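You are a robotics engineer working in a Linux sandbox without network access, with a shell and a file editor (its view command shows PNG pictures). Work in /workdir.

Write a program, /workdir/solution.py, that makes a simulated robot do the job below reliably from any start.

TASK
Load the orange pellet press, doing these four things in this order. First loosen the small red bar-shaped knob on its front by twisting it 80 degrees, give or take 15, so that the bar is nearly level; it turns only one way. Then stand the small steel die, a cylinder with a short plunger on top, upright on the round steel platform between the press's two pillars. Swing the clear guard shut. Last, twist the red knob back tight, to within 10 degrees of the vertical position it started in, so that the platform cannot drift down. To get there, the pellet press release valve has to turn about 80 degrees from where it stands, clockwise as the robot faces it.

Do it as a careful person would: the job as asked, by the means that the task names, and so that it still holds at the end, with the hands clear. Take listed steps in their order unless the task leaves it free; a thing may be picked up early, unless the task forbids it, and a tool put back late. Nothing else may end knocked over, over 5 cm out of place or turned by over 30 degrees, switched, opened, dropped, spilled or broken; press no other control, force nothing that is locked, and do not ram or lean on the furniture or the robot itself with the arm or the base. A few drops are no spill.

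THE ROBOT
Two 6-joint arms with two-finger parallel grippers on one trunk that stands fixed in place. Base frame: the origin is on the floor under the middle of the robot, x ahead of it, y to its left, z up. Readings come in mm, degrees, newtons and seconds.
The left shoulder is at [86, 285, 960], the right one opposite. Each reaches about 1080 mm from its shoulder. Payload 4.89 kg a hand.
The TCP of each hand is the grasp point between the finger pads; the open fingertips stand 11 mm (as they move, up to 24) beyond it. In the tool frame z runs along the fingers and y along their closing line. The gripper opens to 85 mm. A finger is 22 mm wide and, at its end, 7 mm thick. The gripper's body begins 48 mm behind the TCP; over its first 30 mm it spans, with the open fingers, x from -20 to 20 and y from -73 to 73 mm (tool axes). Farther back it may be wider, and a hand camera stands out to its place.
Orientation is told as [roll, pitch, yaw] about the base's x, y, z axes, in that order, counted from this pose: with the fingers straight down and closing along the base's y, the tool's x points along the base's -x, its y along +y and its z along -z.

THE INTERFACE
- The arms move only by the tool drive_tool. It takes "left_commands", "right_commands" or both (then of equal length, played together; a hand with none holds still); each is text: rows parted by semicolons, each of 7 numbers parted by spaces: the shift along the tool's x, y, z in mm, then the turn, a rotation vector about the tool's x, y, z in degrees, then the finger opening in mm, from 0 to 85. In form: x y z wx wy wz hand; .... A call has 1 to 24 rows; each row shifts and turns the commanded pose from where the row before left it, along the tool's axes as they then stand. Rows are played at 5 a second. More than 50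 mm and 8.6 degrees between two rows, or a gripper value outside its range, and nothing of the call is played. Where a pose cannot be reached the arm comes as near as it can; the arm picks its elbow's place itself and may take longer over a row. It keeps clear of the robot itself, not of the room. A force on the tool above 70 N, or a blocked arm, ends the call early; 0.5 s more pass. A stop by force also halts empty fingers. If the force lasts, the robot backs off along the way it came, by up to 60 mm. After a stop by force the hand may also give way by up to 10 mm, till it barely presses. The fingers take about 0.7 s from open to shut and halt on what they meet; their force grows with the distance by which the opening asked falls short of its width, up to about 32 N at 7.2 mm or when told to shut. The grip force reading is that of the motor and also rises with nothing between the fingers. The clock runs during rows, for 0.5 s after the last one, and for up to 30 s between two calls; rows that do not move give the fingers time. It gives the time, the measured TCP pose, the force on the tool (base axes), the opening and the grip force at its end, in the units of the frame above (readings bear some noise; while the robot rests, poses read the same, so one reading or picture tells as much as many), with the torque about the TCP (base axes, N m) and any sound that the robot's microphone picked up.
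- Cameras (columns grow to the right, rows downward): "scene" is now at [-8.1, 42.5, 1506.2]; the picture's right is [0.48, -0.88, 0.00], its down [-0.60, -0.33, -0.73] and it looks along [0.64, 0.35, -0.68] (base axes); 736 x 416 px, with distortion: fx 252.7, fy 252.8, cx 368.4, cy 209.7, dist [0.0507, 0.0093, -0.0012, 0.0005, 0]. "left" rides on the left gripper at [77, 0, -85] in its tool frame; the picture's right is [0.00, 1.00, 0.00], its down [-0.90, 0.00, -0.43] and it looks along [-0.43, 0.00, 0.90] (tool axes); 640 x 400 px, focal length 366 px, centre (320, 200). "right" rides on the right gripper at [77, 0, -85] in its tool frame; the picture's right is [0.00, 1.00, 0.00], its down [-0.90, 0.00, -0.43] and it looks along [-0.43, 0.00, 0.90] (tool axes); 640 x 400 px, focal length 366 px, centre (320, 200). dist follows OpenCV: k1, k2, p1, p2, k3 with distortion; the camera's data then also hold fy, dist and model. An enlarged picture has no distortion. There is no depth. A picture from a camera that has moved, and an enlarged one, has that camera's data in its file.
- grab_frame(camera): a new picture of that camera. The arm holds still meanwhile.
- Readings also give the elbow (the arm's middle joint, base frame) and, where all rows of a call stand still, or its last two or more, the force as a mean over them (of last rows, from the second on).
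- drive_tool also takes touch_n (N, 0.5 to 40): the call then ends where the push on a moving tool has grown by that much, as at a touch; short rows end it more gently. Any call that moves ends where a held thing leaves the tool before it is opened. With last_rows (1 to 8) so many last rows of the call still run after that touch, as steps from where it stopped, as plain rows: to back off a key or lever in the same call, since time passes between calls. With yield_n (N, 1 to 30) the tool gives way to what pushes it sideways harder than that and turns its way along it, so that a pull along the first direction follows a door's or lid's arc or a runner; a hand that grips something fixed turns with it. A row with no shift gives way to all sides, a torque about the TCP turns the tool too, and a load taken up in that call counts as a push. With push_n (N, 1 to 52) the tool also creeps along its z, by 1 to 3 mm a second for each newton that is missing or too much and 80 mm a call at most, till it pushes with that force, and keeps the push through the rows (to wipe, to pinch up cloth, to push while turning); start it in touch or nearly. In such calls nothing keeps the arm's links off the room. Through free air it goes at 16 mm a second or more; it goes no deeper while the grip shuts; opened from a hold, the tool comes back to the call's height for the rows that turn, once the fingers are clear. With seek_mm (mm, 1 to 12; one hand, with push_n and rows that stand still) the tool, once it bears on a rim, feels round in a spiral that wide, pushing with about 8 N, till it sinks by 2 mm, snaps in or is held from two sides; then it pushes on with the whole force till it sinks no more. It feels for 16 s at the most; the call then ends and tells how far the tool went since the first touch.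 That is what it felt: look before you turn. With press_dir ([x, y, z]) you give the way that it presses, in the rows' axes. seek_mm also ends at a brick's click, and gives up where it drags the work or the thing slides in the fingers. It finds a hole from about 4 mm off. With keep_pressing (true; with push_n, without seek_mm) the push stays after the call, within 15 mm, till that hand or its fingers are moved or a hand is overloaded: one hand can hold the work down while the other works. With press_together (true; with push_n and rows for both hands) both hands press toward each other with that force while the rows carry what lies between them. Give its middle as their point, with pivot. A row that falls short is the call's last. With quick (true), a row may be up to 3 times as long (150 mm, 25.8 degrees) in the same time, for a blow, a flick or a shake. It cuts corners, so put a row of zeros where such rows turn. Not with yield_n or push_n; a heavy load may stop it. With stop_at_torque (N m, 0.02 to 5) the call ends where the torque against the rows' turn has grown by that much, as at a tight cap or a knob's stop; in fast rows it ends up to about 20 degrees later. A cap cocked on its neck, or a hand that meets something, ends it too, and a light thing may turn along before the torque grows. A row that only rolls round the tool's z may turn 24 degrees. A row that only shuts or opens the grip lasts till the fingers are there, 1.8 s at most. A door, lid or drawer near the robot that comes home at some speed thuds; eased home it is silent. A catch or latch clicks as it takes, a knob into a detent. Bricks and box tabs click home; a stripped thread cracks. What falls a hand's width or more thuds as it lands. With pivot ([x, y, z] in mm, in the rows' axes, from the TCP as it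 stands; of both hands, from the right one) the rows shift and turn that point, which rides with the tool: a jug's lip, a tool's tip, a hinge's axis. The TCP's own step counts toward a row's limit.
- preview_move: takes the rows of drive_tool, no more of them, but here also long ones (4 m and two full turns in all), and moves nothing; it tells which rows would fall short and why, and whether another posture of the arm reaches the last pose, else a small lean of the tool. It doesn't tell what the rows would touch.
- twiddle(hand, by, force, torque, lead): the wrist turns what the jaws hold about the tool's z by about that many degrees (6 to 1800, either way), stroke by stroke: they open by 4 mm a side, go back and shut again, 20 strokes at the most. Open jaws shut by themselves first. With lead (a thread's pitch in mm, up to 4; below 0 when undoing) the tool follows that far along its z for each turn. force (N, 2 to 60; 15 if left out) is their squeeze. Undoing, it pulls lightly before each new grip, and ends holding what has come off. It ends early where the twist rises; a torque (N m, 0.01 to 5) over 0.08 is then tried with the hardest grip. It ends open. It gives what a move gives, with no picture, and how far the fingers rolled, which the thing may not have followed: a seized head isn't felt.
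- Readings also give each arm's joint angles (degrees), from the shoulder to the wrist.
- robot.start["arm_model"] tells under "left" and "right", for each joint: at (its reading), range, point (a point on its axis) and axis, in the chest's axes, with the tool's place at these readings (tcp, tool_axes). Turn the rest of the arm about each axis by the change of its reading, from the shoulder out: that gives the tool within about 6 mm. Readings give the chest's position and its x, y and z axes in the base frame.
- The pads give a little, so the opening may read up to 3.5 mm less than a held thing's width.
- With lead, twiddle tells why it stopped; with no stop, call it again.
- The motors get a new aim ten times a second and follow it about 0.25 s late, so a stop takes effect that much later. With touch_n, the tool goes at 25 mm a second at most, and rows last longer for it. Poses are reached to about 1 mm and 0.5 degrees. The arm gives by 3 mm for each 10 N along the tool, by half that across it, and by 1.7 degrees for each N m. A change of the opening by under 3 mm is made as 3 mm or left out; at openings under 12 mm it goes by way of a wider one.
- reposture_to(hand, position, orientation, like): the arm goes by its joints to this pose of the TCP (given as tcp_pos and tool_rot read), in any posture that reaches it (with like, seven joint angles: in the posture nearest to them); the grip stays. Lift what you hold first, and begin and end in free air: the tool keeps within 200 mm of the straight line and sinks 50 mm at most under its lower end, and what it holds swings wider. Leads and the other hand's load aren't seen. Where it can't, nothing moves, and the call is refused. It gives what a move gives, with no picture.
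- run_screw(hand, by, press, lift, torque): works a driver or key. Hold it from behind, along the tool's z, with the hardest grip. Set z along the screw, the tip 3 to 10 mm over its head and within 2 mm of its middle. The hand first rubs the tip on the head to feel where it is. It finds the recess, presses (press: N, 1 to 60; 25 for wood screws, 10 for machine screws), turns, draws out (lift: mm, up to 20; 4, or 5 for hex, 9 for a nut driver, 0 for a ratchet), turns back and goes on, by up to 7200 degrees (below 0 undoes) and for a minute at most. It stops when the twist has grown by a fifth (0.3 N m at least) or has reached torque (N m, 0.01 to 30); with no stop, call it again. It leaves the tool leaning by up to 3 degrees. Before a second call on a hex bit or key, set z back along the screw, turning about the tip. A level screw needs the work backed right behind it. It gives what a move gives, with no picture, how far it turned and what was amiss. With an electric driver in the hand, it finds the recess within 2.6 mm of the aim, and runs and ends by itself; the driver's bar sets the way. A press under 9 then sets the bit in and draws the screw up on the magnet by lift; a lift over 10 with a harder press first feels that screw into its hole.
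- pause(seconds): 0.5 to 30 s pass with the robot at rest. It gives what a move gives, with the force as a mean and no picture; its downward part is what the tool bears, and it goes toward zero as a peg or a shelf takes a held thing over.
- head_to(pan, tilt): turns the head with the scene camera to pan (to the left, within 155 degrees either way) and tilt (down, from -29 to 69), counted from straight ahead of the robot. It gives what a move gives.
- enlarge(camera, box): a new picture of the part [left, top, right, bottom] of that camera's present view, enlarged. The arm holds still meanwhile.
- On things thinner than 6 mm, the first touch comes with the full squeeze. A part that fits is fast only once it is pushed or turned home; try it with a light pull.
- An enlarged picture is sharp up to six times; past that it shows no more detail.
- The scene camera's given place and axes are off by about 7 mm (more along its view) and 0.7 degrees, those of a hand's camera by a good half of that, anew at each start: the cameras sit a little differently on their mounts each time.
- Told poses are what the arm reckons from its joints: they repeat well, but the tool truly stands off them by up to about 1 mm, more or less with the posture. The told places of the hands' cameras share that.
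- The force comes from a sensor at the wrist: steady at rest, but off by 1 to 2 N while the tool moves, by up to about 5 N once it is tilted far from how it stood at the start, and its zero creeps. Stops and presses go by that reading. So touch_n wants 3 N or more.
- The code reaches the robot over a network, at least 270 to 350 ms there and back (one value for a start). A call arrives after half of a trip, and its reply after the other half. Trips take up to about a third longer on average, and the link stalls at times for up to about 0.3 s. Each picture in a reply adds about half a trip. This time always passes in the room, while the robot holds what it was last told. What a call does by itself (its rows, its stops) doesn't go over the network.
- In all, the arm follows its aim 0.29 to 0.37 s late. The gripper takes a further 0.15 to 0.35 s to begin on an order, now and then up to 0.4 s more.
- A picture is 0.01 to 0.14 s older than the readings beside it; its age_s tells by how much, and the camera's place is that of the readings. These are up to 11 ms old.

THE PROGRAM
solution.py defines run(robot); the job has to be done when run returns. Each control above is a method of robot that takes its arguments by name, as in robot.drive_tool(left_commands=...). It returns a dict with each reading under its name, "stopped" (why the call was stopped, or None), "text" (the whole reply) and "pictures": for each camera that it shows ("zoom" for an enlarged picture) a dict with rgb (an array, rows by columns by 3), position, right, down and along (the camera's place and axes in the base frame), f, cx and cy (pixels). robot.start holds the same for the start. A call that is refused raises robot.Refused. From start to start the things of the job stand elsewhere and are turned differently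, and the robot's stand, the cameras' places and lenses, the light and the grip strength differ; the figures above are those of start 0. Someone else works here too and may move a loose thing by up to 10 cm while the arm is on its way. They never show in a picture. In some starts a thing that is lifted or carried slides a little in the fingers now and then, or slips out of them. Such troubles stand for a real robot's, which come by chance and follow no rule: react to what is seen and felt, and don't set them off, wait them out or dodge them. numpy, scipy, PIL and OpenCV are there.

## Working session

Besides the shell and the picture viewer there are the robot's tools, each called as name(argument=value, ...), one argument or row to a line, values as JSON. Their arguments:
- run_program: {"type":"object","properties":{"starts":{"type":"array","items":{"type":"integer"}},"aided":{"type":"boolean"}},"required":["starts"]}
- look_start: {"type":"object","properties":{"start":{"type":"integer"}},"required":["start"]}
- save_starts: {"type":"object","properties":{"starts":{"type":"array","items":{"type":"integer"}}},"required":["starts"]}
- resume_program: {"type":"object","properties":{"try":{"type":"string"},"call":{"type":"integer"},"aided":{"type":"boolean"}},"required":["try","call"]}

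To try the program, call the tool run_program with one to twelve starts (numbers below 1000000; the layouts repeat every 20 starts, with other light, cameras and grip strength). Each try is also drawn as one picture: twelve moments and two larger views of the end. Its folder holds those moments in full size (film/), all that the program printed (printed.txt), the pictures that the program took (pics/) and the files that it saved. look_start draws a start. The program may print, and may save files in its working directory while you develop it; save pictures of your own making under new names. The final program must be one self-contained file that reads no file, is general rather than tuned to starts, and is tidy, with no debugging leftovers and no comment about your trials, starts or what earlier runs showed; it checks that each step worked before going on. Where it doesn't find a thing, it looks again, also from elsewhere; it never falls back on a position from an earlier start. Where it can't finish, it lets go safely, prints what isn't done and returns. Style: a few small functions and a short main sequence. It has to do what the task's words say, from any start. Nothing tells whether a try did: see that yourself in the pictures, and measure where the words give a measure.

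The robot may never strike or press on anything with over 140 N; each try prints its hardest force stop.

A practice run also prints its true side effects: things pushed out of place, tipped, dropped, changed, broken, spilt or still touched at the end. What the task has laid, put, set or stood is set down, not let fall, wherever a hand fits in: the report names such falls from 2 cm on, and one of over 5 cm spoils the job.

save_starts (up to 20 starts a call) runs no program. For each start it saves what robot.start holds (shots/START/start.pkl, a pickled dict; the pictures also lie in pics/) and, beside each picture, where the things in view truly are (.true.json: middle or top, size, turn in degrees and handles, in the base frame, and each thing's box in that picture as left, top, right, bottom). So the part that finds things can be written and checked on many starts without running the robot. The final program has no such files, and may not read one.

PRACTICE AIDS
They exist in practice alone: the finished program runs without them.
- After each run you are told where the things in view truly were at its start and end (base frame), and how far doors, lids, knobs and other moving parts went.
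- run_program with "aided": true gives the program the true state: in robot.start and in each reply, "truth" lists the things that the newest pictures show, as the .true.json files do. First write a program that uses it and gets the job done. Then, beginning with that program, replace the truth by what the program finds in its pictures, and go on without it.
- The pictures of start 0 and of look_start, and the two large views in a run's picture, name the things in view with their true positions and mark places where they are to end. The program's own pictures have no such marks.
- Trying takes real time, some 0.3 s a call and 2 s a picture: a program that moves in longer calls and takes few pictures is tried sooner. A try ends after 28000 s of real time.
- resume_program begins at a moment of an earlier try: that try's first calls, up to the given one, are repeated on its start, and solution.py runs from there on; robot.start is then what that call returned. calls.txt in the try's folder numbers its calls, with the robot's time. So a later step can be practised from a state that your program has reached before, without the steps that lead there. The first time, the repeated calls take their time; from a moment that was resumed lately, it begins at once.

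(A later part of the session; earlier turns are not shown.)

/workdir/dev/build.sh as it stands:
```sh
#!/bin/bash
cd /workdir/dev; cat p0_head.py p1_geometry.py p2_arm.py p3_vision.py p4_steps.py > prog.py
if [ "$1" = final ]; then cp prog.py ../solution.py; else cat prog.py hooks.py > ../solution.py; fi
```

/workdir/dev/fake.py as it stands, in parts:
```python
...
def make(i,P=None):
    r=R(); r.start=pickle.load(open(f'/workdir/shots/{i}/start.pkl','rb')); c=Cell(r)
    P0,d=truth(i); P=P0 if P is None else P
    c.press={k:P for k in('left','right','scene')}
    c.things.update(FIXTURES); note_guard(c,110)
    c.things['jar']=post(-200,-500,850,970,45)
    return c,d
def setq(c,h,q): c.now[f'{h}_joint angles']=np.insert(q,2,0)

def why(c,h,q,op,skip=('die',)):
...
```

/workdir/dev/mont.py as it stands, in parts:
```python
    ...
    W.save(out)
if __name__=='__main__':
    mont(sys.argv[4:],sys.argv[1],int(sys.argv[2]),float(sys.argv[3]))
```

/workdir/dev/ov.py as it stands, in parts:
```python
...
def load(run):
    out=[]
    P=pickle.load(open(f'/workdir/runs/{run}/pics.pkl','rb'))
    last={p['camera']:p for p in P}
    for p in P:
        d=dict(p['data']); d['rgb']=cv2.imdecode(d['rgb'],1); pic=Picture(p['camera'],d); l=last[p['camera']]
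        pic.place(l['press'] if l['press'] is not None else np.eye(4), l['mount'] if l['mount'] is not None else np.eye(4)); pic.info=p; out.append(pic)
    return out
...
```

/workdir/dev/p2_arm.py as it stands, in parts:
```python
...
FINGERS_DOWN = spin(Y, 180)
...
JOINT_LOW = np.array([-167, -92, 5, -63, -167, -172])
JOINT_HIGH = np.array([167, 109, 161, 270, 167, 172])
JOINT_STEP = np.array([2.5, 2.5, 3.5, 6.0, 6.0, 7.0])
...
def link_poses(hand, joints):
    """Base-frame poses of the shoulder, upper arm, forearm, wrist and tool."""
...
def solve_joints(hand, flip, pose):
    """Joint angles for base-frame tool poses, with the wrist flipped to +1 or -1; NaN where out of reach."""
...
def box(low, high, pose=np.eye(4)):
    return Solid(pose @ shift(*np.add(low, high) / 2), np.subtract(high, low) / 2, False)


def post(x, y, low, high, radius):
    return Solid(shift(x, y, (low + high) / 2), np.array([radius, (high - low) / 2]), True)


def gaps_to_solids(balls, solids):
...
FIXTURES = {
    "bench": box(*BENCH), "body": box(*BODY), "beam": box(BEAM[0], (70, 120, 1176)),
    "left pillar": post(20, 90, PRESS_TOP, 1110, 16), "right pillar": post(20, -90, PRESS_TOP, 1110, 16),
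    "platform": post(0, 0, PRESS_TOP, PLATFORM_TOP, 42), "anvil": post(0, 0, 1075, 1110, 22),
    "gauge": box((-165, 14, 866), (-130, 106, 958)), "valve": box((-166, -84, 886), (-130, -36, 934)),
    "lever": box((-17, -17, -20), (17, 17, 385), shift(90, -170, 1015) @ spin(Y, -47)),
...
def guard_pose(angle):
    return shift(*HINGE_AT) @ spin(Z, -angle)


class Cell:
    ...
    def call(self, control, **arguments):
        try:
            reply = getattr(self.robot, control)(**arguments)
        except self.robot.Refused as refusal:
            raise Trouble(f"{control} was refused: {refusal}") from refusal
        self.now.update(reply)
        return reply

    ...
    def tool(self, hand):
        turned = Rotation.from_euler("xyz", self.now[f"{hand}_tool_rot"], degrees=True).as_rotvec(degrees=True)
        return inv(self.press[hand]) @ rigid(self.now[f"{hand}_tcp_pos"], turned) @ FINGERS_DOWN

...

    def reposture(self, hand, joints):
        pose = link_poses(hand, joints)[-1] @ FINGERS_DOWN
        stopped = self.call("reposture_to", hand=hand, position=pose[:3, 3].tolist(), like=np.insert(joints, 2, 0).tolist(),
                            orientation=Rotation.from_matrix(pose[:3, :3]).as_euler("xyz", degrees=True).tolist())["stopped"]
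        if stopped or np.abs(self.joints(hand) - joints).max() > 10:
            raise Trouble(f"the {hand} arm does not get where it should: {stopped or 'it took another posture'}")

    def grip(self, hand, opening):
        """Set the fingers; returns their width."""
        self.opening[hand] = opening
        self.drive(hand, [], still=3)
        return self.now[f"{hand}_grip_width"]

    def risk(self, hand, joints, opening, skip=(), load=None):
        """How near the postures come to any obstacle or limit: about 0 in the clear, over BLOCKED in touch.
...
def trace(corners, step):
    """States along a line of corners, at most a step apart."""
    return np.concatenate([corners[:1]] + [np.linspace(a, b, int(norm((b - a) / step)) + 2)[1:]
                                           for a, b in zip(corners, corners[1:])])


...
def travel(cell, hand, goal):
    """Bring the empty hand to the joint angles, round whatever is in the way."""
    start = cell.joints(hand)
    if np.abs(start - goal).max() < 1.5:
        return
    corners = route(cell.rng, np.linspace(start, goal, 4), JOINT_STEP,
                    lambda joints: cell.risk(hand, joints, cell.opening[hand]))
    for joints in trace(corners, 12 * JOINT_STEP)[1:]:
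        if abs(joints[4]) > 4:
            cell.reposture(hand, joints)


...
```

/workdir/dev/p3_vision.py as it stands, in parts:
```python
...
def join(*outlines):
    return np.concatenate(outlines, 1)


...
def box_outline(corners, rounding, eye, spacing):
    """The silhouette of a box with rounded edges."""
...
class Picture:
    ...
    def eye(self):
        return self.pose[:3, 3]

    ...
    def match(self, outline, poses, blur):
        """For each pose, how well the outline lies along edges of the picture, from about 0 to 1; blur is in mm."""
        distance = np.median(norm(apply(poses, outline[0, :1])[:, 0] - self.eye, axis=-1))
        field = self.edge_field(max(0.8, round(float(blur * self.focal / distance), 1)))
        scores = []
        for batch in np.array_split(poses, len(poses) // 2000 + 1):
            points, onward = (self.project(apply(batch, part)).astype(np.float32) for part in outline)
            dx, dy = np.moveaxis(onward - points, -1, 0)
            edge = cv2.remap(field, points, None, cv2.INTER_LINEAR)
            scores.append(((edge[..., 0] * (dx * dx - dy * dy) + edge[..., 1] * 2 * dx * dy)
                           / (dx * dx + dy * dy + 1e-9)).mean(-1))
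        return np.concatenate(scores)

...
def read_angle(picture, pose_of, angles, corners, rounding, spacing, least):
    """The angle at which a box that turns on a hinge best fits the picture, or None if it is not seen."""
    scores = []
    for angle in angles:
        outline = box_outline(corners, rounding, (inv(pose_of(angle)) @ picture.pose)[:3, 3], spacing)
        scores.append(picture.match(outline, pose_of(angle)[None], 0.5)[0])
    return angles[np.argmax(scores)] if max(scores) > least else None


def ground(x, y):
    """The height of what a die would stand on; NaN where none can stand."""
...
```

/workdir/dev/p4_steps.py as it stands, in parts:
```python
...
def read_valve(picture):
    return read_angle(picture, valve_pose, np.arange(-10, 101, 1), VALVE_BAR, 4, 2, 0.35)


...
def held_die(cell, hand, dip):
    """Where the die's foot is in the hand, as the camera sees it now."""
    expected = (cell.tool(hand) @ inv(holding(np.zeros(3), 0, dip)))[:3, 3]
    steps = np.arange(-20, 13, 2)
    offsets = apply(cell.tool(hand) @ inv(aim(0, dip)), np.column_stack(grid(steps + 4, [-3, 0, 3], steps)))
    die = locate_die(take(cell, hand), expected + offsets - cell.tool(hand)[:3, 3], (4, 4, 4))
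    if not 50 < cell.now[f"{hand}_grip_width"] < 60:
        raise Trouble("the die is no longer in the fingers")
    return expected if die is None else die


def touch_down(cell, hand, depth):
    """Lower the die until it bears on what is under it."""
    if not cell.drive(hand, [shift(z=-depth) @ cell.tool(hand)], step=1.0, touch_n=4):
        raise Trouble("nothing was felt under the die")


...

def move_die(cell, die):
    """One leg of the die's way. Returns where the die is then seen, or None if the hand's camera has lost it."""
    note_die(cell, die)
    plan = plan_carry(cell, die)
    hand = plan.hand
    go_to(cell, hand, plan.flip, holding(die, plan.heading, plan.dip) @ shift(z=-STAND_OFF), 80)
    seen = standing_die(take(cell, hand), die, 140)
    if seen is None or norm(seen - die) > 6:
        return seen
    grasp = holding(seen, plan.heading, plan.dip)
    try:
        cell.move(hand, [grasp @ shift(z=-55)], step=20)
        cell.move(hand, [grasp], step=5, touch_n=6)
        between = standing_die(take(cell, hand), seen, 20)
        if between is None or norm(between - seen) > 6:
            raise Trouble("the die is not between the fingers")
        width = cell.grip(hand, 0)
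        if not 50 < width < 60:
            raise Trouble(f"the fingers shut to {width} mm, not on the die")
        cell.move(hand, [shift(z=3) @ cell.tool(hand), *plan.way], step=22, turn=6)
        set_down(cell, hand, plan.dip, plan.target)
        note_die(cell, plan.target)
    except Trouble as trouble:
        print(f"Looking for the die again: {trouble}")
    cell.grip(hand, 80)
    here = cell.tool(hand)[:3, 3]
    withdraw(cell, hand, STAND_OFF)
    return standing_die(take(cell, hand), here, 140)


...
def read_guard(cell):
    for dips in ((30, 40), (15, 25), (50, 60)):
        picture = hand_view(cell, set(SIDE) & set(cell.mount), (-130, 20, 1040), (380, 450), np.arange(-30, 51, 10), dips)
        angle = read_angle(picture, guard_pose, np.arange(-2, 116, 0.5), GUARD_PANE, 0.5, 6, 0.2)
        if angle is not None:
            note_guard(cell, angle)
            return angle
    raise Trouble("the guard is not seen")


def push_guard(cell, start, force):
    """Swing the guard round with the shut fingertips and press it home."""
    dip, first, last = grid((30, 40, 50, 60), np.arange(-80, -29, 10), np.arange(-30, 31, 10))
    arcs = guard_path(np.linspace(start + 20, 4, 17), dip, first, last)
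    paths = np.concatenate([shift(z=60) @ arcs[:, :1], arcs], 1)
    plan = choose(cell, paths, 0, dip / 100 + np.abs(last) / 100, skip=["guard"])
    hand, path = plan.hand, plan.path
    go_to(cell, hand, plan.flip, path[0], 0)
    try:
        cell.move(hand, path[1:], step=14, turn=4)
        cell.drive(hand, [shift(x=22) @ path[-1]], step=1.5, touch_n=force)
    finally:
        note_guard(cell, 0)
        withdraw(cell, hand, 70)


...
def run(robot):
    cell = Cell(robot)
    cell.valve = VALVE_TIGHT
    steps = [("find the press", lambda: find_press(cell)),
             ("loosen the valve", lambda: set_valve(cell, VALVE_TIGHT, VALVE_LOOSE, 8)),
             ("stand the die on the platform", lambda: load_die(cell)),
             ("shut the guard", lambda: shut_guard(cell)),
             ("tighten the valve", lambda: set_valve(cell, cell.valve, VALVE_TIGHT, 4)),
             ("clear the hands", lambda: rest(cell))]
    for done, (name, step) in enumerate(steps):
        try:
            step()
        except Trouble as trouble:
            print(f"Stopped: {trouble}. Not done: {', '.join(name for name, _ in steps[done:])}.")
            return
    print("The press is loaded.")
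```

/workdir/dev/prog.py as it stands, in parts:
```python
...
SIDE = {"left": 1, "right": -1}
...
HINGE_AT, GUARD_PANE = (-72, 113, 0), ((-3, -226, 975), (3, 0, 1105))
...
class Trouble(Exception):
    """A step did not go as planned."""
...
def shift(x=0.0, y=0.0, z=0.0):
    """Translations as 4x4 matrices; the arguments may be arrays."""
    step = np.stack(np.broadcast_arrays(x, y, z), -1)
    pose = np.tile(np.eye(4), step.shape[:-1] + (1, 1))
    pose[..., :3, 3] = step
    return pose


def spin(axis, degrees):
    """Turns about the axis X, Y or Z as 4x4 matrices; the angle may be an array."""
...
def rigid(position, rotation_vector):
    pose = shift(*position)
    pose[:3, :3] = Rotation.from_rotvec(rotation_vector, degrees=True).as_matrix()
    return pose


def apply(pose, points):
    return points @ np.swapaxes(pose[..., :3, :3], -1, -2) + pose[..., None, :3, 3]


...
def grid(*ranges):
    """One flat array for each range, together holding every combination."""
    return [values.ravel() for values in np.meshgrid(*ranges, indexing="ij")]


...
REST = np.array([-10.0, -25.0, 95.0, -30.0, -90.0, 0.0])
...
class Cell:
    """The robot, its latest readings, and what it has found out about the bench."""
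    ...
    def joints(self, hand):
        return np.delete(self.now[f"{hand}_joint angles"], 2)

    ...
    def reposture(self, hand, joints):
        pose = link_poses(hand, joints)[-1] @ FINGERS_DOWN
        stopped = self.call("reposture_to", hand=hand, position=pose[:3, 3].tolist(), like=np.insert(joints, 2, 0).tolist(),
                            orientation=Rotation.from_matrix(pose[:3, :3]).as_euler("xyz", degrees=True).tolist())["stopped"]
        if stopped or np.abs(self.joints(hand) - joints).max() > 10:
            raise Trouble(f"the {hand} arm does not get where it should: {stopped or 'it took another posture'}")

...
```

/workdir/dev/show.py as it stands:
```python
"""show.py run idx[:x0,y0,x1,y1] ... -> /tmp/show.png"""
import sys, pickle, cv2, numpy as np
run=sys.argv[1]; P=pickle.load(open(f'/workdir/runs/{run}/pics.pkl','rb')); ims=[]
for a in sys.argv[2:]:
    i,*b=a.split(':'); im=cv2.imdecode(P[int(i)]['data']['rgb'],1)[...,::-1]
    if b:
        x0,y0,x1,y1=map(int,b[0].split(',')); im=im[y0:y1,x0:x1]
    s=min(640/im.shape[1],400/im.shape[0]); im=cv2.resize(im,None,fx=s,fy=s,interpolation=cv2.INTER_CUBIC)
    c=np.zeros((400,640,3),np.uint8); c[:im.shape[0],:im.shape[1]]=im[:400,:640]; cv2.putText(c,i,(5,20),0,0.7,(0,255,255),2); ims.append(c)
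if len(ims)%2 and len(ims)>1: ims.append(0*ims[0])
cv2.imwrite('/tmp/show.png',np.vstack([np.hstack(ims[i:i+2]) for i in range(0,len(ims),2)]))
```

```bash
cd /workdir/runs; echo == 0; grep -v " rep \|> route\|> choose" 015_start0/log.txt | cut -c1-170 | sed -n '18,50p'; echo == 1;  grep -v "> route" 015_start1/log.txt | cut -c1-190 | tail -n 22; echo == 101; cut -c1-200 015_start101/log.txt
```

```text
== 0
69.2 pic#6 right {'valve': 79.3, 'die': (array([  66.4, -275.9,  850. ]), 0), 'guard': 110.0}
74.7 pic#7 right {'valve': 79.3, 'die': (array([  66.4, -275.9,  850. ]), 0), 'guard': 110.0}
  > fit_press (True, 'right', [898.25, 250.77, 0.01], array([-0.9,  1.1,  1.7])) cpu 0.3 score last 0.73 top 0.73
77.6 r x3  [-332.2  -69.4 1155.7] F [ 0.9 -0.3 -0.4] T [0.06, -0.04, 0.04] w 80.6 0.0  
83.2 pic#8 right {'valve': 79.3, 'die': (array([  67.7, -276.8,  850. ]), 0), 'guard': 110.0}
  > locate_die [  64.6 -276.5  850. ] cpu 0.1 score last 0.78 top 0.78
85.3 r x2  [  14.  -299.4  907.7] F [ 1.4 -0.  -0.8] T [0.05, -0.07, 0.03] w 80.6 0.0  
88.8 r x12 {'touch_n': 6} [  59.9 -278.2  882.6] F [ 0.6 -0.1 -0.7] T [0.06, -0.08, 0.01] w 80.6 0.1  
88.8 pic#9 right {'valve': 79.3, 'die': (array([  67.7, -276.8,  850. ]), 0), 'guard': 110.0}
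  > locate_die [  65.  -276.2  850. ] cpu 0.1 score last 0.70 top 0.71
92.2 r x3  [  60.5 -279.2  882.6] F [-0.2 -2.4  0.8] T [0.08, -0.2, -0.04] w 54.7 31.4  
95.2 r x24  [   5.6 -289.2  982. ] F [ 0.8  0.8 -0.4] T [-0.01, -0.07, -0.14] w 5.7 1.6 stopped in row 11 (right hand): the held thing left the tool; the commanded 
97.7 r x3  [   5.5 -289.3  981.7] F [ 0.2  0.3 -0.1] T [0.02, -0.05, -0.07] w 80.6 0.0  
99.8 r x5  [ -72.1 -288.9 1017.4] F [ 0.7  0.2 -0.2] T [0.03, -0.05, -0.06] w 80.6 0.0  
99.8 pic#10 right {'valve': 79.3, 'die': (array([  36.7, -294.8,  850. ]), 0), 'guard': 110.0}
  > locate_die [  34.5 -292.9  850. ] cpu 0.1 score last 0.65 top 0.65
  > plan_carry (array([  34.5, -292.9,  850. ]), 'right', 1, 40, 88, array([-88, -45, 970]), 44) cpu 1.5
113.7 pic#11 right {'valve': 79.3, 'die': (array([  36.7, -294.8,  850. ]), 0), 'guard': 110.0}
  > locate_die [  36.5 -295.3  850. ] cpu 0.2 score last 0.67 top 0.67
115.9 r x2  [  34.7 -343.1  921.2] F [-0.4  0.3  0.6] T [-0.1, -0.01, -0.11] w 80.6 0.1  
119.1 r x11 {'touch_n': 6} [  36.  -300.7  886. ] F [ 0.2 -1.2  0.1] T [0.08, 0.06, -0.03] w 80.6 0.0  
119.1 pic#12 right {'valve': 79.3, 'die': (array([  36.7, -294.8,  850. ]), 0), 'guard': 110.0}
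  > locate_die [  36.4 -294.8  850. ] cpu 0.1 score last 0.53 top 0.53
122.0 r x3  [  36.2 -301.   886.3] F [ 0.8 -0.5  0.2] T [0.0, 0.09, -0.07] w 55.9 31.7  
125.9 r x24  [-147.3 -316.1 1014.6] F [ 0.3 -0.6 -0.2] T [0.07, 0.05, -0.01] w 0.0 13.5 stopped in row 14 (right hand): the held thing left the tool; the commanded ['hear
128.4 r x3  [-147.2 -316.1 1014.5] F [ 0.3 -0.5  0.3] T [0.01, 0.06, -0.01] w 80.2 0.0  
130.4 r x5  [-170.  -376.9 1068.8] F [ 0.2  0.1 -0.3] T [0.0, 0.04, -0.05] w 80.2 0.0  
130.4 pic#13 right {'valve': 79.3, 'die': (array([-108.3, -305.8,  850. ]), 0), 'guard': 110.0}
  > locate_die [-110.2 -306.   850. ] cpu 0.2 score last 0.58 top 0.58
  > plan_carry (array([-110.2, -306. ,  850. ]), 'left', -1, 20, -16, array([  0,   0, 998]), 25) cpu 1.3
149.7 l x3  [-191.2 -282.8  911.5] F [-2.7 -2.1 -2.2] T [0.02, -0.38, 0.32] w 80.6 0.0  
149.7 pic#14 left {'valve': 79.3, 'die': (array([-109.5, -305.3,  850. ]), 0), 'guard': 110.0}
  > locate_die [-111.1 -305.2  850. ] cpu 0.1 score last 0.75 top 0.75
== 1
31.4 pic#3 left {'valve': 0.0, 'die': (array([ -81.4, -478.4,  850. ]), 0), 'guard': 110.0}
  > fit_press (True, 'left', [390.65, 814.45, 44.82], array([-3.7, -3.2,  7.5])) cpu 0.3 score last 0.70 top 0.75
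  > choose (3.07, 'left', -1, [0.64, -0.0, -0.77], array([-101.1,  -28.5,  139.1,  -44.4,  -57.7,  -48.9])) cpu 0.0
34.6 l x3  [-305.9   97.  1155.7] F [ 1.1 -1.2  1.6] T [-0.08, 0.25, -0.09] w 30.4 0.1  
36.6 l rep [-136.   -25.7  122.9    3.5   23.3  -50.6] err 0.4 
38.5 l rep [-118.8  -27.4  131.2  -20.1  -17.   -49.4] err 0.3 
40.6 l rep [-101.9  -28.6  139.3  -44.9  -57.2  -49.9] err 1.0 
44.0 l x12 {'touch_n': 8} [-171.6  -60.   929.8] F [ 3.3 -1.7  0.9] T [-0.24, 0.33, 0.05] w 30.4 0.1  
45.9 l x3  [-171.7  -60.1  929.7] F [ 3.2 -1.5  0.7] T [-0.23, 0.39, 0.05] w 11.9 23.0  
51.6 l x24  [-174.7  -76.7  916.5] F [ 8.6 -3.6  8.6] T [-0.87, -0.21, 1.41] w 17.1 22.7  
54.1 l x3  [-174.8  -76.6  916.4] F [ 8.3 -3.2  4.3] T [-0.73, 0.21, 1.05] w 29.7 0.1  
55.6 l x3  [-211.1 -108.8  928.3] F [ 8.1 -3.8  4.2] T [-0.69, 0.23, 1.06] w 29.7 0.1  
55.6 pic#4 left {'valve': 68.6, 'die': (array([ -73.5, -471.7,  850. ]), 0), 'guard': 110.0}
  > read_angle 73 cpu 0.2 score last -0.22 top 0.55
58.0 l rep [  -8.1   -2.9  126.1    8.  -127.6  -49.4] err 0.6 
59.7 l rep [   1.   -10.5  113.5   -2.5 -100.4  -41.9] err 0.6 
61.5 l rep [ -7.4 -14.2 104.6 -24.9 -77.9  -3.7] err 0.2 
63.8 l rep [ -9.9 -24.8  94.8 -30.2 -90.1   0. ] err 0.2 
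65.4 pic#5 scene {'valve': 68.6, 'die': (array([ -81.4, -478.4,  850. ]), 0), 'guard': 110.0}
  > locate_die [ -76.1 -472.4  850. ] cpu 0.9 score last 0.78 top 0.78
  > plan_carry (array([ -76.1, -472.4,  850. ]), 'left', 1, 50, -88, array([ -88, -100,  970]), 42) cpu 1.6
  ! route TROUBLE no clear way was found
== 101
0.0 pic#0 scene {'valve': 0.0, 'die': (array([671., 428., 850.]), 0), 'guard': 110.0}
2.1 l x3  [ 162.   674.8 1423.6] F [-0.1  0.4 -0.5] T [-0.06, -0.01, -0.01] w 85.0 0.0  
3.7 r x3  [ 381.7   67.  1310.4] F [ 0.3 -0.2  0.1] T [0.02, 0.03, 0.0] w 85.0 0.1  
  > route (49, 0.01) cpu 0.0
5.6 r rep [34.5  9.8 53.5 46.6 59.9 36. ] err 0.2 
7.4 r rep [25.6  2.8 61.8 31.6 30.  28.9] err 0.3 
9.8 r rep [  7.8 -11.1  78.5   1.  -30.1  14.3] err 0.3 
11.6 r rep [ -1.4 -18.2  86.9 -14.3 -59.6   7.4] err 0.4 
13.4 r rep [-10.5 -25.2  95.1 -30.1 -89.   -0.2] err 1.0 
  > route (52, 0.01) cpu 0.0
15.2 l rep [-82.6 -17.4  62.9  29.3  60.3 -80.9] err 0.3 
17.1 l rep [-68.2 -18.9  69.5  17.5  30.  -64.6] err 0.3 
```

```bash
cd /workdir/dev; tail -n 3 ../runs/015_start101/calls.txt; cat prog.py - > ../solution.py <<'E'

def run(robot):
    c = Cell(robot); q0 = c.joints("left"); print(q0)
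    full = q0 + (REST - q0) * 0.5
    for name, q in [("same", full), ("j5=-20", full + [0,0,0,0,10,0]), ("j5=-40", full + [0,0,0,0,-10,0]), ("short", q0 + (REST - q0) * 0.3), ("next", full), ("rest", REST)]:
        try:
            c.reposture("left", q); print(name, "ok", c.joints("left"), c.now["time"])
        except Trouble as e: print(name, q, e)
E
```

```text
8 13.4 s reposture_to
9 15.2 s reposture_to
10 17.1 s reposture_to
```

resume_program(
  try="runs/015_start101",
  call=10,
)

```text
start 101: the program ran to its end; ended at 24 s after 6 calls; force stops 0; side effects: none; picture: runs/016_start101/film.png
truly, at the start (base frame, mm): pellet press release valve middle [325.0, 664.0, 910.0], turned to 0.0 degrees (shut 0.0, open 90.0); filled pellet die middle [671.0, 428.0, 872.0], turned 45.0 degrees; pellet press ram top [389.0, 813.0, 998.0], turned -45.0 degrees; pellet press guard middle [154.0, 794.0, 1040.0], turned to 110.0 degrees (shut 0.0, open 110.0); pellet press pump lever middle [449.0, 632.0, 1178.0], turned to -0.0 degrees (shut 0.0, open 32.0); pellet press gauge needle middle [232.0, 747.0, 909.0], turned to -0.0 degrees (shut 0.0, open 245.0); pellet press ram middle [389.0, 813.0, 985.0], slid to -0.0 (shut 0.0, open 16.0); milling jar middle [601.0, 318.0, 910.0], turned -45.0 degrees
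truly, at the end (base frame, mm): pellet press release valve middle [325.0, 664.0, 910.0], turned to 0.0 degrees (shut 0.0, open 90.0); filled pellet die middle [671.0, 428.0, 872.0], turned 45.0 degrees; pellet press ram top [389.0, 813.0, 998.0], turned -45.0 degrees; pellet press guard middle [154.0, 794.0, 1040.0], turned to 110.0 degrees (shut 0.0, open 110.0); pellet press pump lever middle [449.0, 632.0, 1178.0], turned to -0.0 degrees (shut 0.0, open 32.0); milling jar middle [601.0, 318.0, 910.0], turned -45.0 degrees
truly, parts that move: pellet press release valve turns from 0 (shut) to 90 (open) degrees: 0 at the start, 0 to 0 on the way, 0 at the end; pellet press guard turns from 0 (shut) to 110 (open) degrees: 110 at the start, 110 to 110 on the way, 110 at the end; pellet press pump lever turns from 0 (shut) to 32 (open) degrees: -0 at the start, -0 to -0 on the way, -0 at the end; pellet press gauge needle turns from 0 (shut) to 245 (open) degrees: -0 at the start, -0 to -0 on the way, -0 at the end; pellet press ram slides from 0 (shut) to 16 (open) mm: -0 at the start, -0 to -0 on the way, -0 at the end
[-68.2 -18.9  69.5  17.5  30.  -64.6]
same [-39.1  -21.95  82.25  -6.25 -30.   -32.3 ] reposture_to was refused: it found no way there; nothing moved
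j5=-20 [-39.1  -21.95  82.25  -6.25 -20.   -32.3 ] reposture_to was refused: it found no way there; nothing moved
j5=-40 [-39.1  -21.95  82.25  -6.25 -40.   -32.3 ] reposture_to was refused: it found no way there; nothing moved
short ok [-50.8 -20.5  76.8   1.9  -6.1 -46.2] 20.1
next ok [-39.1 -21.9  82.1  -6.4 -29.9 -32.4] 21.8
rest ok [-10.1 -25.1  95.1 -30.  -89.8  -0.3] 24.2
```

```bash
cd /workdir/dev; export OMP_NUM_THREADS=1; python - <<'E'
def cut(s,a,b): return s[s.index(a):s.index(b,s.index(a))]
s=open('p2_arm.py').read()
s=s.replace(cut(s,"    def reposture(","    def grip("),'''    def reposture(self, hand, joints, splits=2):
        """Go by the joints, never stopping with the wrist straight; a hop that is refused is made in halves."""
        joints = np.array([*joints[:4], np.copysign(max(abs(joints[4]), 6), joints[4]), joints[5]])
        pose = link_poses(hand, joints)[-1] @ FINGERS_DOWN
        angles = Rotation.from_matrix(pose[:3, :3]).as_euler("xyz", degrees=True)
        try:
            stopped = self.call("reposture_to", hand=hand, position=pose[:3, 3].tolist(), orientation=angles.tolist(),
                                like=np.insert(joints, 2, 0).tolist())["stopped"]
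        except Trouble:
            if not splits:
                raise
            self.reposture(hand, (self.joints(hand) + joints) / 2, splits - 1)
            stopped = self.reposture(hand, joints, splits - 1)
        if stopped or np.abs(self.joints(hand) - joints).max() > 12:
            raise Trouble(f"the {hand} arm did not get where it should: {stopped or 'it took another posture'}")

''')
s=s.replace("""    for joints in trace(corners, 12 * JOINT_STEP)[1:]:
        if abs(joints[4]) > 4:
            cell.reposture(hand, joints)
""","""    for joints in trace(corners, 12 * JOINT_STEP)[1:]:
        cell.reposture(hand, joints)
""")
open('p2_arm.py','w').write(s)
s=open('p3_vision.py').read()
s=s.replace(cut(s,"    scores = []\n    for angle in angles:","    return angles[np.argmax"),'''    steps, scores = np.arange(-3, 3.1, 0.75), []
    nudges = shift(*picture.pose[:3, :2] @ grid(steps, steps))
    for angle in angles:
        outline = box_outline(corners, rounding, (inv(pose_of(angle)) @ picture.pose)[:3, 3], spacing)
        scores.append(picture.match(outline, nudges @ pose_of(angle), 0.5).max())
''')
open('p3_vision.py','w').write(s)
E
./build.sh; cat > t_val.py <<'E'
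from ov import *
import glob,os
def tru(p,key):
    tr=p.info['truth'] or []; tr=tr['things'] if isinstance(tr,dict) else tr
    return next((t['now'] for t in tr if t['name'].endswith(key)),None)
for run in sys.argv[1:]:
    run=os.path.basename(run); out=[]
    for k,p in enumerate(load(run)):
        w=p.info['where']
        if 'twist_valve' in w[-4:] or 'look_at_valve' in w:
            angles=np.arange(-10,101,1.); 
            import prog; sc=[]; m=Picture.match
            def mm(s,o,po,b): r=m(s,o,po,b); sc.append(r.max()); return r
            Picture.match=mm; a=read_valve(p); Picture.match=m
            out.append(f'#{k} V {tru(p,"valve")}/{a} s{max(sc):.2f}')
        if 'read_guard' in w:
            sc=[]; m=Picture.match
            def mm(s,o,po,b): r=m(s,o,po,b); sc.append(r.max()); return r
            Picture.match=mm; A=np.arange(-2,116,.5); a=read_angle(p,guard_pose,A,GUARD_PANE,0.5,6,0.2); Picture.match=m; sc=np.array(sc)
            out.append(f'#{k} G {tru(p,"guard")}/{a} s{max(sc):.2f} 2nd {sc[abs(A-a)>8].max():.2f}')
    print(run,' | '.join(out))
E
python t_val.py ../runs/011* ../runs/012_start5 ../runs/015_start{0,1,2,9,16}; python show.py 015_start1 2 3 4 4:220,120,420,280
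```

```text
011_start3 #4 V 77.0/77 s0.76 | #11 G 110.0/109.5 s0.63 2nd 0.27 | #12 G 0.0/0.0 s0.66 2nd 0.32 | #13 V 1.7/2 s0.79
012_start5 #6 V 78.5/77 s0.73 | #19 G 110.0/110.5 s0.68 2nd 0.28 | #20 G 0.0/0.0 s0.70 2nd 0.31 | #21 V 0.8/1 s0.75
015_start0 #4 V 79.3/79 s0.76 | #19 G 110.0/110.0 s0.69 2nd 0.34 | #20 G 0.0/0.0 s0.72 2nd 0.32 | #21 V 1.2/2 s0.77
015_start1 #4 V 68.6/69 s0.78
015_start2 #4 V 78.8/79 s0.75 | #17 G 110.0/109.5 s0.76 2nd 0.44 | #18 G 0.0/0.0 s0.72 2nd 0.35 | #19 V 1.1/1 s0.80
015_start9 #4 V 79.0/78 s0.76 | #15 G 110.0/110.0 s0.74 2nd 0.29 | #16 G 0.0/-2.0 s0.72 2nd 0.35 | #17 V 1.3/2 s0.82
015_start16 #4 V 79.1/79 s0.74 | #15 G 110.0/110.0 s0.73 2nd 0.31 | #16 G 0.0/0.0 s0.73 2nd 0.30 | #17 V 1.6/2 s0.84
```

View /tmp/show.png

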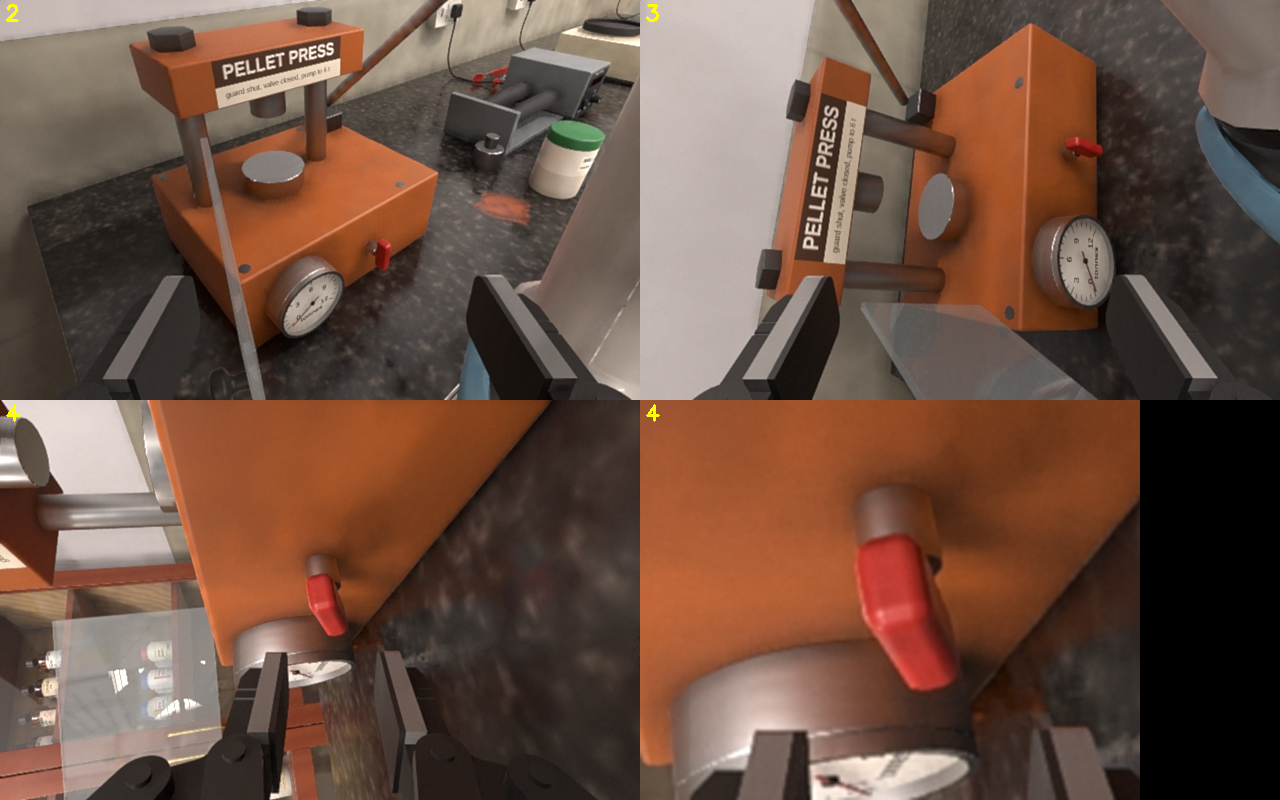

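```bash
cd /workdir/dev; export OMP_NUM_THREADS=1; sed -i 's/VALVE_BAR, 4, 2, 0.35)/VALVE_BAR, 4, 2, 0.45)/; s/GUARD_PANE, 0.5, 6, 0.2)/GUARD_PANE, 0.5, 6, 0.4)/' p4_steps.py; ./build.sh; cat > dry.py <<'E'
"""kinematic dry run of the whole program: perfect execution, stubbed vision, random moves and slips"""
from fake import *
import io, contextlib
def dry(i, seed, P=None, verbose=False, slip=0.3, d=None):
    rng=np.random.default_rng(seed); c,d0=make(i,P); P=c.press['left']; c.things={}; c.press=dict.fromkeys(c.press,np.eye(4))
    W=dict(die=(d0 if d is None else d).astype(float),held=None,valve=0.,guard=110.,moved=rng.random()<.5,worst=(0,''),hops=0,notes=[],slips=0)
    c.rng=np.random.default_rng(seed)
    def audit(h,qs,what):
        t=Cell(c.robot); t.now=c.now; t.press=dict.fromkeys(c.press,P); t.things={**FIXTURES,'jar':post(-200,-500,850,970,42)}
        if what!='twist_valve': pass
        else: t.things.pop('valve')
        if what!='push_guard': t.things['guard']=box((-25,-226,975),(3,0,1105),guard_pose(W['guard']))
        if W['held'] is None and what not in('move_die','withdraw'): t.things['die']=post(*W['die'],W['die'][2]+70,28)
        r=t.risk(h,qs,c.opening[h] or (56 if W['held'] is not None else 0)); k=r.argmax()
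        if r[k]>W['worst'][0]: W['worst']=(round(float(r[k]),1),what,why(t,h,qs[k],c.opening[h] or 56,()) if r[k]>100 else '')
    def setj(h,q):
        setq(c,h,q); T=link_poses(h,q)[-1]@FINGERS_DOWN; c.now[h+'_tcp_pos']=T[:3,3]; c.now[h+'_tool_rot']=Rotation.from_matrix(T[:3,:3]).as_euler('xyz',degrees=True)
        if W['held'] is not None and W['held'][0]==h: W['die']=(inv(P)@link_poses(h,q)[-1]@W['held'][1])[:3]
    def rep(h,q,splits=2):
        audit(h,np.linspace(c.joints(h),q,8),'travel'); setj(h,q); W['hops']+=1
    def valid(d): return gaps_to_solids(np.array([[d[0],d[1],900,28.]]),[FIXTURES['body'],FIXTURES['mill'],post(-200,-500,850,970,42)])[0]>10 and d[0]>-280
    def drive(h,poses,step=45.,turn=8.,still=0,**o):
        import inspect; what=[f.function for f in inspect.stack()[1:4] if f.function not in('move','grip')][0]
        if what=='touch_down':
            dz=W['die'][2]-(998 if norm(W['die'][:2])<66 else 970 if ground(*W['die'][:2])==970 else 850); poses=[shift(z=-dz)@c.tool(h)]
        cut=rng.integers(len(poses)) if len(poses)>6 and W['held'] is not None and rng.random()<slip and W['slips']<2 else -1
        for k,T in enumerate(poses):
            here=c.tool(h); ch=inv(here)@T; rv=Rotation.from_matrix(ch[:3,:3]).as_rotvec(degrees=True)
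            mid=np.array([here@rigid(ch[:3,3]*t,rv*t) for t in np.linspace(0,1,5)]); q=solve_joints(h,np.sign(c.joints(h)[4]),c.press[h]@mid)
            if not np.isfinite(q).all() or (q<JOINT_LOW-3).any() or (q>JOINT_HIGH+3).any() or np.abs(np.diff(q,axis=0)).max()>40: raise Trouble(f'fell short in {what}')
            audit(h,q,what); setj(h,q[-1])
            if k>=cut>=0:
                d=W['die']+[*rng.normal(0,8,2),0]; g=ground(*d[:2])
                if g==850 and valid(d): W['held']=None; W['die']=np.array([*d[:2],850]); W['slips']+=1; c.now[h+'_grip_width']=0; return 'slip'
        if not len(poses):
            T=inv(P)@link_poses(h,c.joints(h))[-1]; c.now[h+'_grip_width']=c.opening[h]
            if c.opening[h]==0 and what=='move_die': W['held']=(h,inv(T)@[*W['die'],1]); c.now[h+'_grip_width']=55
            elif c.opening[h]==0 and what=='twist_valve': c.now[h+'_grip_width']=12
            elif W['held'] is not None: W['held']=None; W['die'][2]=round(W['die'][2])
        if what=='push_guard' and len(poses): W['guard']=0
        return 'touch' if what=='touch_down' else None
    c.reposture=rep; c.drive=drive; c.call=lambda *a,**k:None
    class Pic:
        def __init__(s,cam): s.camera=cam
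    prog.take=lambda cell,cam,part=None:Pic(cam); prog.head_view=lambda *a:Pic('scene')
    def fit(cell,pics,*a):
        cam=pics[0].camera; e=(7,7,.6) if cam=='scene' else (1.2,1.2,.1); p=P@shift(*rng.normal(0,e[:2]))@spin(Z,rng.normal(0,e[2]))
        cell.press[cam]=p; cell.mount[cam]=np.eye(4)
        for h in set(SIDE)-set(cell.mount): cell.press[h]=p
        return True
    prog.fit_press=fit; prog.spot_press=lambda cell:fit(cell,[Pic('scene')])
    prog.note_jar=lambda cell,p:cell.things.update(jar=post(*rng.normal((-200,-500),3),850,970,45))
    def sd(p,around=None,span=0):
        if p.camera!='scene' and W['moved']:
            W['moved']=False
            for _ in range(50):
                a=rng.uniform(0,6.3); d=W['die']+rng.uniform(30,100)*np.array([np.cos(a),np.sin(a),0])
                if valid(d) and (i%20!=5 or d[0]<100): W['die']=d; break
        return apply(inv(c.press[p.camera])@P,W['die'][None])[0] if p.camera!='scene' else W['die']+[*rng.normal(0,2,2),0]
    prog.standing_die=sd; prog.held_die=lambda cell,h,dip:apply(inv(c.press[h])@P,W['die'][None])[0]
    tv=dry.tv
    def tw(cell,a,b): W['valve']=b-2*np.sign(b-a); return tv(cell,a,b)
    prog.twist_valve=tw; prog.read_valve=lambda p:W['valve']; prog.read_angle=lambda *a:W['guard']
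    prog.Cell=lambda r:c; out=io.StringIO(); t=time.time()
    with contextlib.redirect_stdout(out): prog.run(None)
    msg=[l for l in out.getvalue().strip().split('\n') if 'slip' not in l]
    return msg[-1]=='The press is loaded.' and len(msg)==1 and W['worst'][0]<103, f"{i}/{seed} {' / '.join(m[:70] for m in msg)} die {W['die']} worst {W['worst']} hops {W['hops']} slips {W['slips']} {time.time()-t:.0f}s"
dry.tv=prog.twist_valve
if __name__=='__main__':
    s0,s1=map(int,sys.argv[1].split(':')); n=0
    for seed in range(s0,s1):
        for i in map(int,sys.argv[2:]):
            ok,m=dry(i,seed*1000+i); n+=1
            if not ok or s1-s0==1: print('OK ' if ok else 'BAD',m,flush=True)
    print('done',n)
E
(timeout 550 python dry.py 0:1 0 1 2 3 4 5 6 7 8 9 101 > /tmp/a.txt 2>&1 &) ; timeout 550 python dry.py 0:1 10 11 12 13 14 15 16 17 18 19 141 > /tmp/b.txt 2>&1; sleep 15; cat /tmp/a.txt /tmp/b.txt
```

```text
BAD 0/0 Stopped: no grip takes the die any nearer to the platform. Not done: s die [-87.9   7.2 970. ] worst (1.7, 'move_die', '') hops 33 slips 0 6s
BAD 1/1 The press is loaded. die [  1.1   0.5 998. ] worst (125.2, 'withdraw', 'guard/lo15:-16 beam/lo14:32 anvil/lo14:48') hops 67 slips 0 6s
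BAD 2/2 The press is loaded. die [ -0.4  -0.4 998. ] worst (130.7, 'withdraw', 'guard/lo13:-14 beam/lo14:21 anvil/lo14:36') hops 65 slips 0 12s
BAD 3/3 The press is loaded. die [ -0.5  -0.3 998. ] worst (126.4, 'withdraw', 'guard/lo20:-19 beam/lo14:26 anvil/lo14:42') hops 50 slips 0 7s
BAD 4/4 Stopped: no grip takes the die any nearer to the platform. Not done: s die [-86.  -99.7 970. ] worst (1.3, 'twist_valve', '') hops 32 slips 0 4s
BAD 5/5 Stopped: no grip takes the die any nearer to the platform. Not done: s die [-89.5   8.6 970. ] worst (3.0, 'move_die', '') hops 40 slips 0 4s
BAD 6/6 The press is loaded. die [  1.2   1.6 998. ] worst (126.7, 'withdraw', 'guard/lo15:-15 beam/lo14:33 anvil/lo14:49') hops 47 slips 0 4s
BAD 7/7 Trying the guard again: no hand has room to get there / Trying the guard again: no hand has room to get there / Trying the guard again: no hand has room to get there / Stopped: the guard stays 110.0 degrees open. Not done: shut the guard, die [  0.4   0.1 998. ] worst (2.2, 'touch_down', '') hops 37 slips 0 4s
BAD 8/8 The press is loaded. die [ -2.8  -0.2 998. ] worst (125.6, 'withdraw', 'guard/lo16:-18 beam/lo14:37 anvil/lo14:53') hops 40 slips 0 4s
BAD 9/9 The press is loaded. die [  1.4  -0.5 998. ] worst (128.8, 'withdraw', 'guard/lo20:-18 beam/lo14:23 anvil/lo14:39') hops 52 slips 1 2s
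BAD 101/101 Stopped: no clear way was found. Not done: stand the die on the platfo die [ -72.8 -471.6  850. ] worst (1.6, 'travel', '') hops 23 slips 0 7s
done 11
BAD 10/10 Trying the guard again: no hand has room to get there / Trying the guard again: no hand has room to get there / Trying the guard again: no hand has room to get there / Stopped: the guard stays 110.0 degrees open. Not done: shut the guard, die [ -1.   -0.4 998. ] worst (2.1, 'touch_down', '') hops 42 slips 0 5s
BAD 11/11 Trying the guard again: no hand has room to get there / Trying the guard again: no hand has room to get there / Trying the guard again: no hand has room to get there / Stopped: the guard stays 110.0 degrees open. Not done: shut the guard, die [ -0.1   0.8 998. ] worst (2.2, 'touch_down', '') hops 39 slips 0 5s
BAD 12/12 The press is loaded. die [  1.9  -1.4 998. ] worst (127.5, 'withdraw', 'guard/lo20:-17 beam/lo14:26 anvil/lo14:43') hops 57 slips 1 10s
BAD 13/13 Trying the guard again: no hand has room to get there / Trying the guard again: no hand has room to get there / Trying the guard again: no hand has room to get there / Stopped: the guard stays 110.0 degrees open. Not done: shut the guard, die [  0.   -0.6 998. ] worst (2.0, 'touch_down', '') hops 49 slips 0 4s
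BAD 14/14 The press is loaded. die [ -0.4   1.5 998. ] worst (126.2, 'withdraw', 'guard/lo15:-16 beam/lo14:35 anvil/lo14:51') hops 40 slips 1 6s
BAD 15/15 The press is loaded. die [  0.5  -0.6 998. ] worst (126.5, 'withdraw', 'guard/lo20:-20 beam/lo14:25 anvil/lo14:41') hops 41 slips 0 2s
BAD 16/16 The press is loaded. die [  2.2  -0.5 998. ] worst (126.8, 'withdraw', 'guard/lo15:-14 beam/lo14:32 anvil/lo14:49') hops 49 slips 0 4s
BAD 17/17 The press is loaded. die [ -2.3   0.  998. ] worst (125.2, 'withdraw', 'guard/lo15:-18 beam/lo14:36 anvil/lo14:53') hops 58 slips 2 7s
BAD 18/18 Stopped: no grip takes the die any nearer to the platform. Not done: s die [-86.8 -99.3 970. ] worst (1.5, 'twist_valve', '') hops 34 slips 0 4s
BAD 19/19 The press is loaded. die [  0.8  -1.7 998. ] worst (126.5, 'withdraw', 'guard/lo20:-20 beam/lo14:25 anvil/lo14:42') hops 40 slips 0 4s
BAD 141/141 The press is loaded. die [ -0.7  -0.8 998. ] worst (125.4, 'withdraw', 'guard/lo15:-17 beam/lo14:34 lever/lo25:50') hops 71 slips 0 3s
done 11
```

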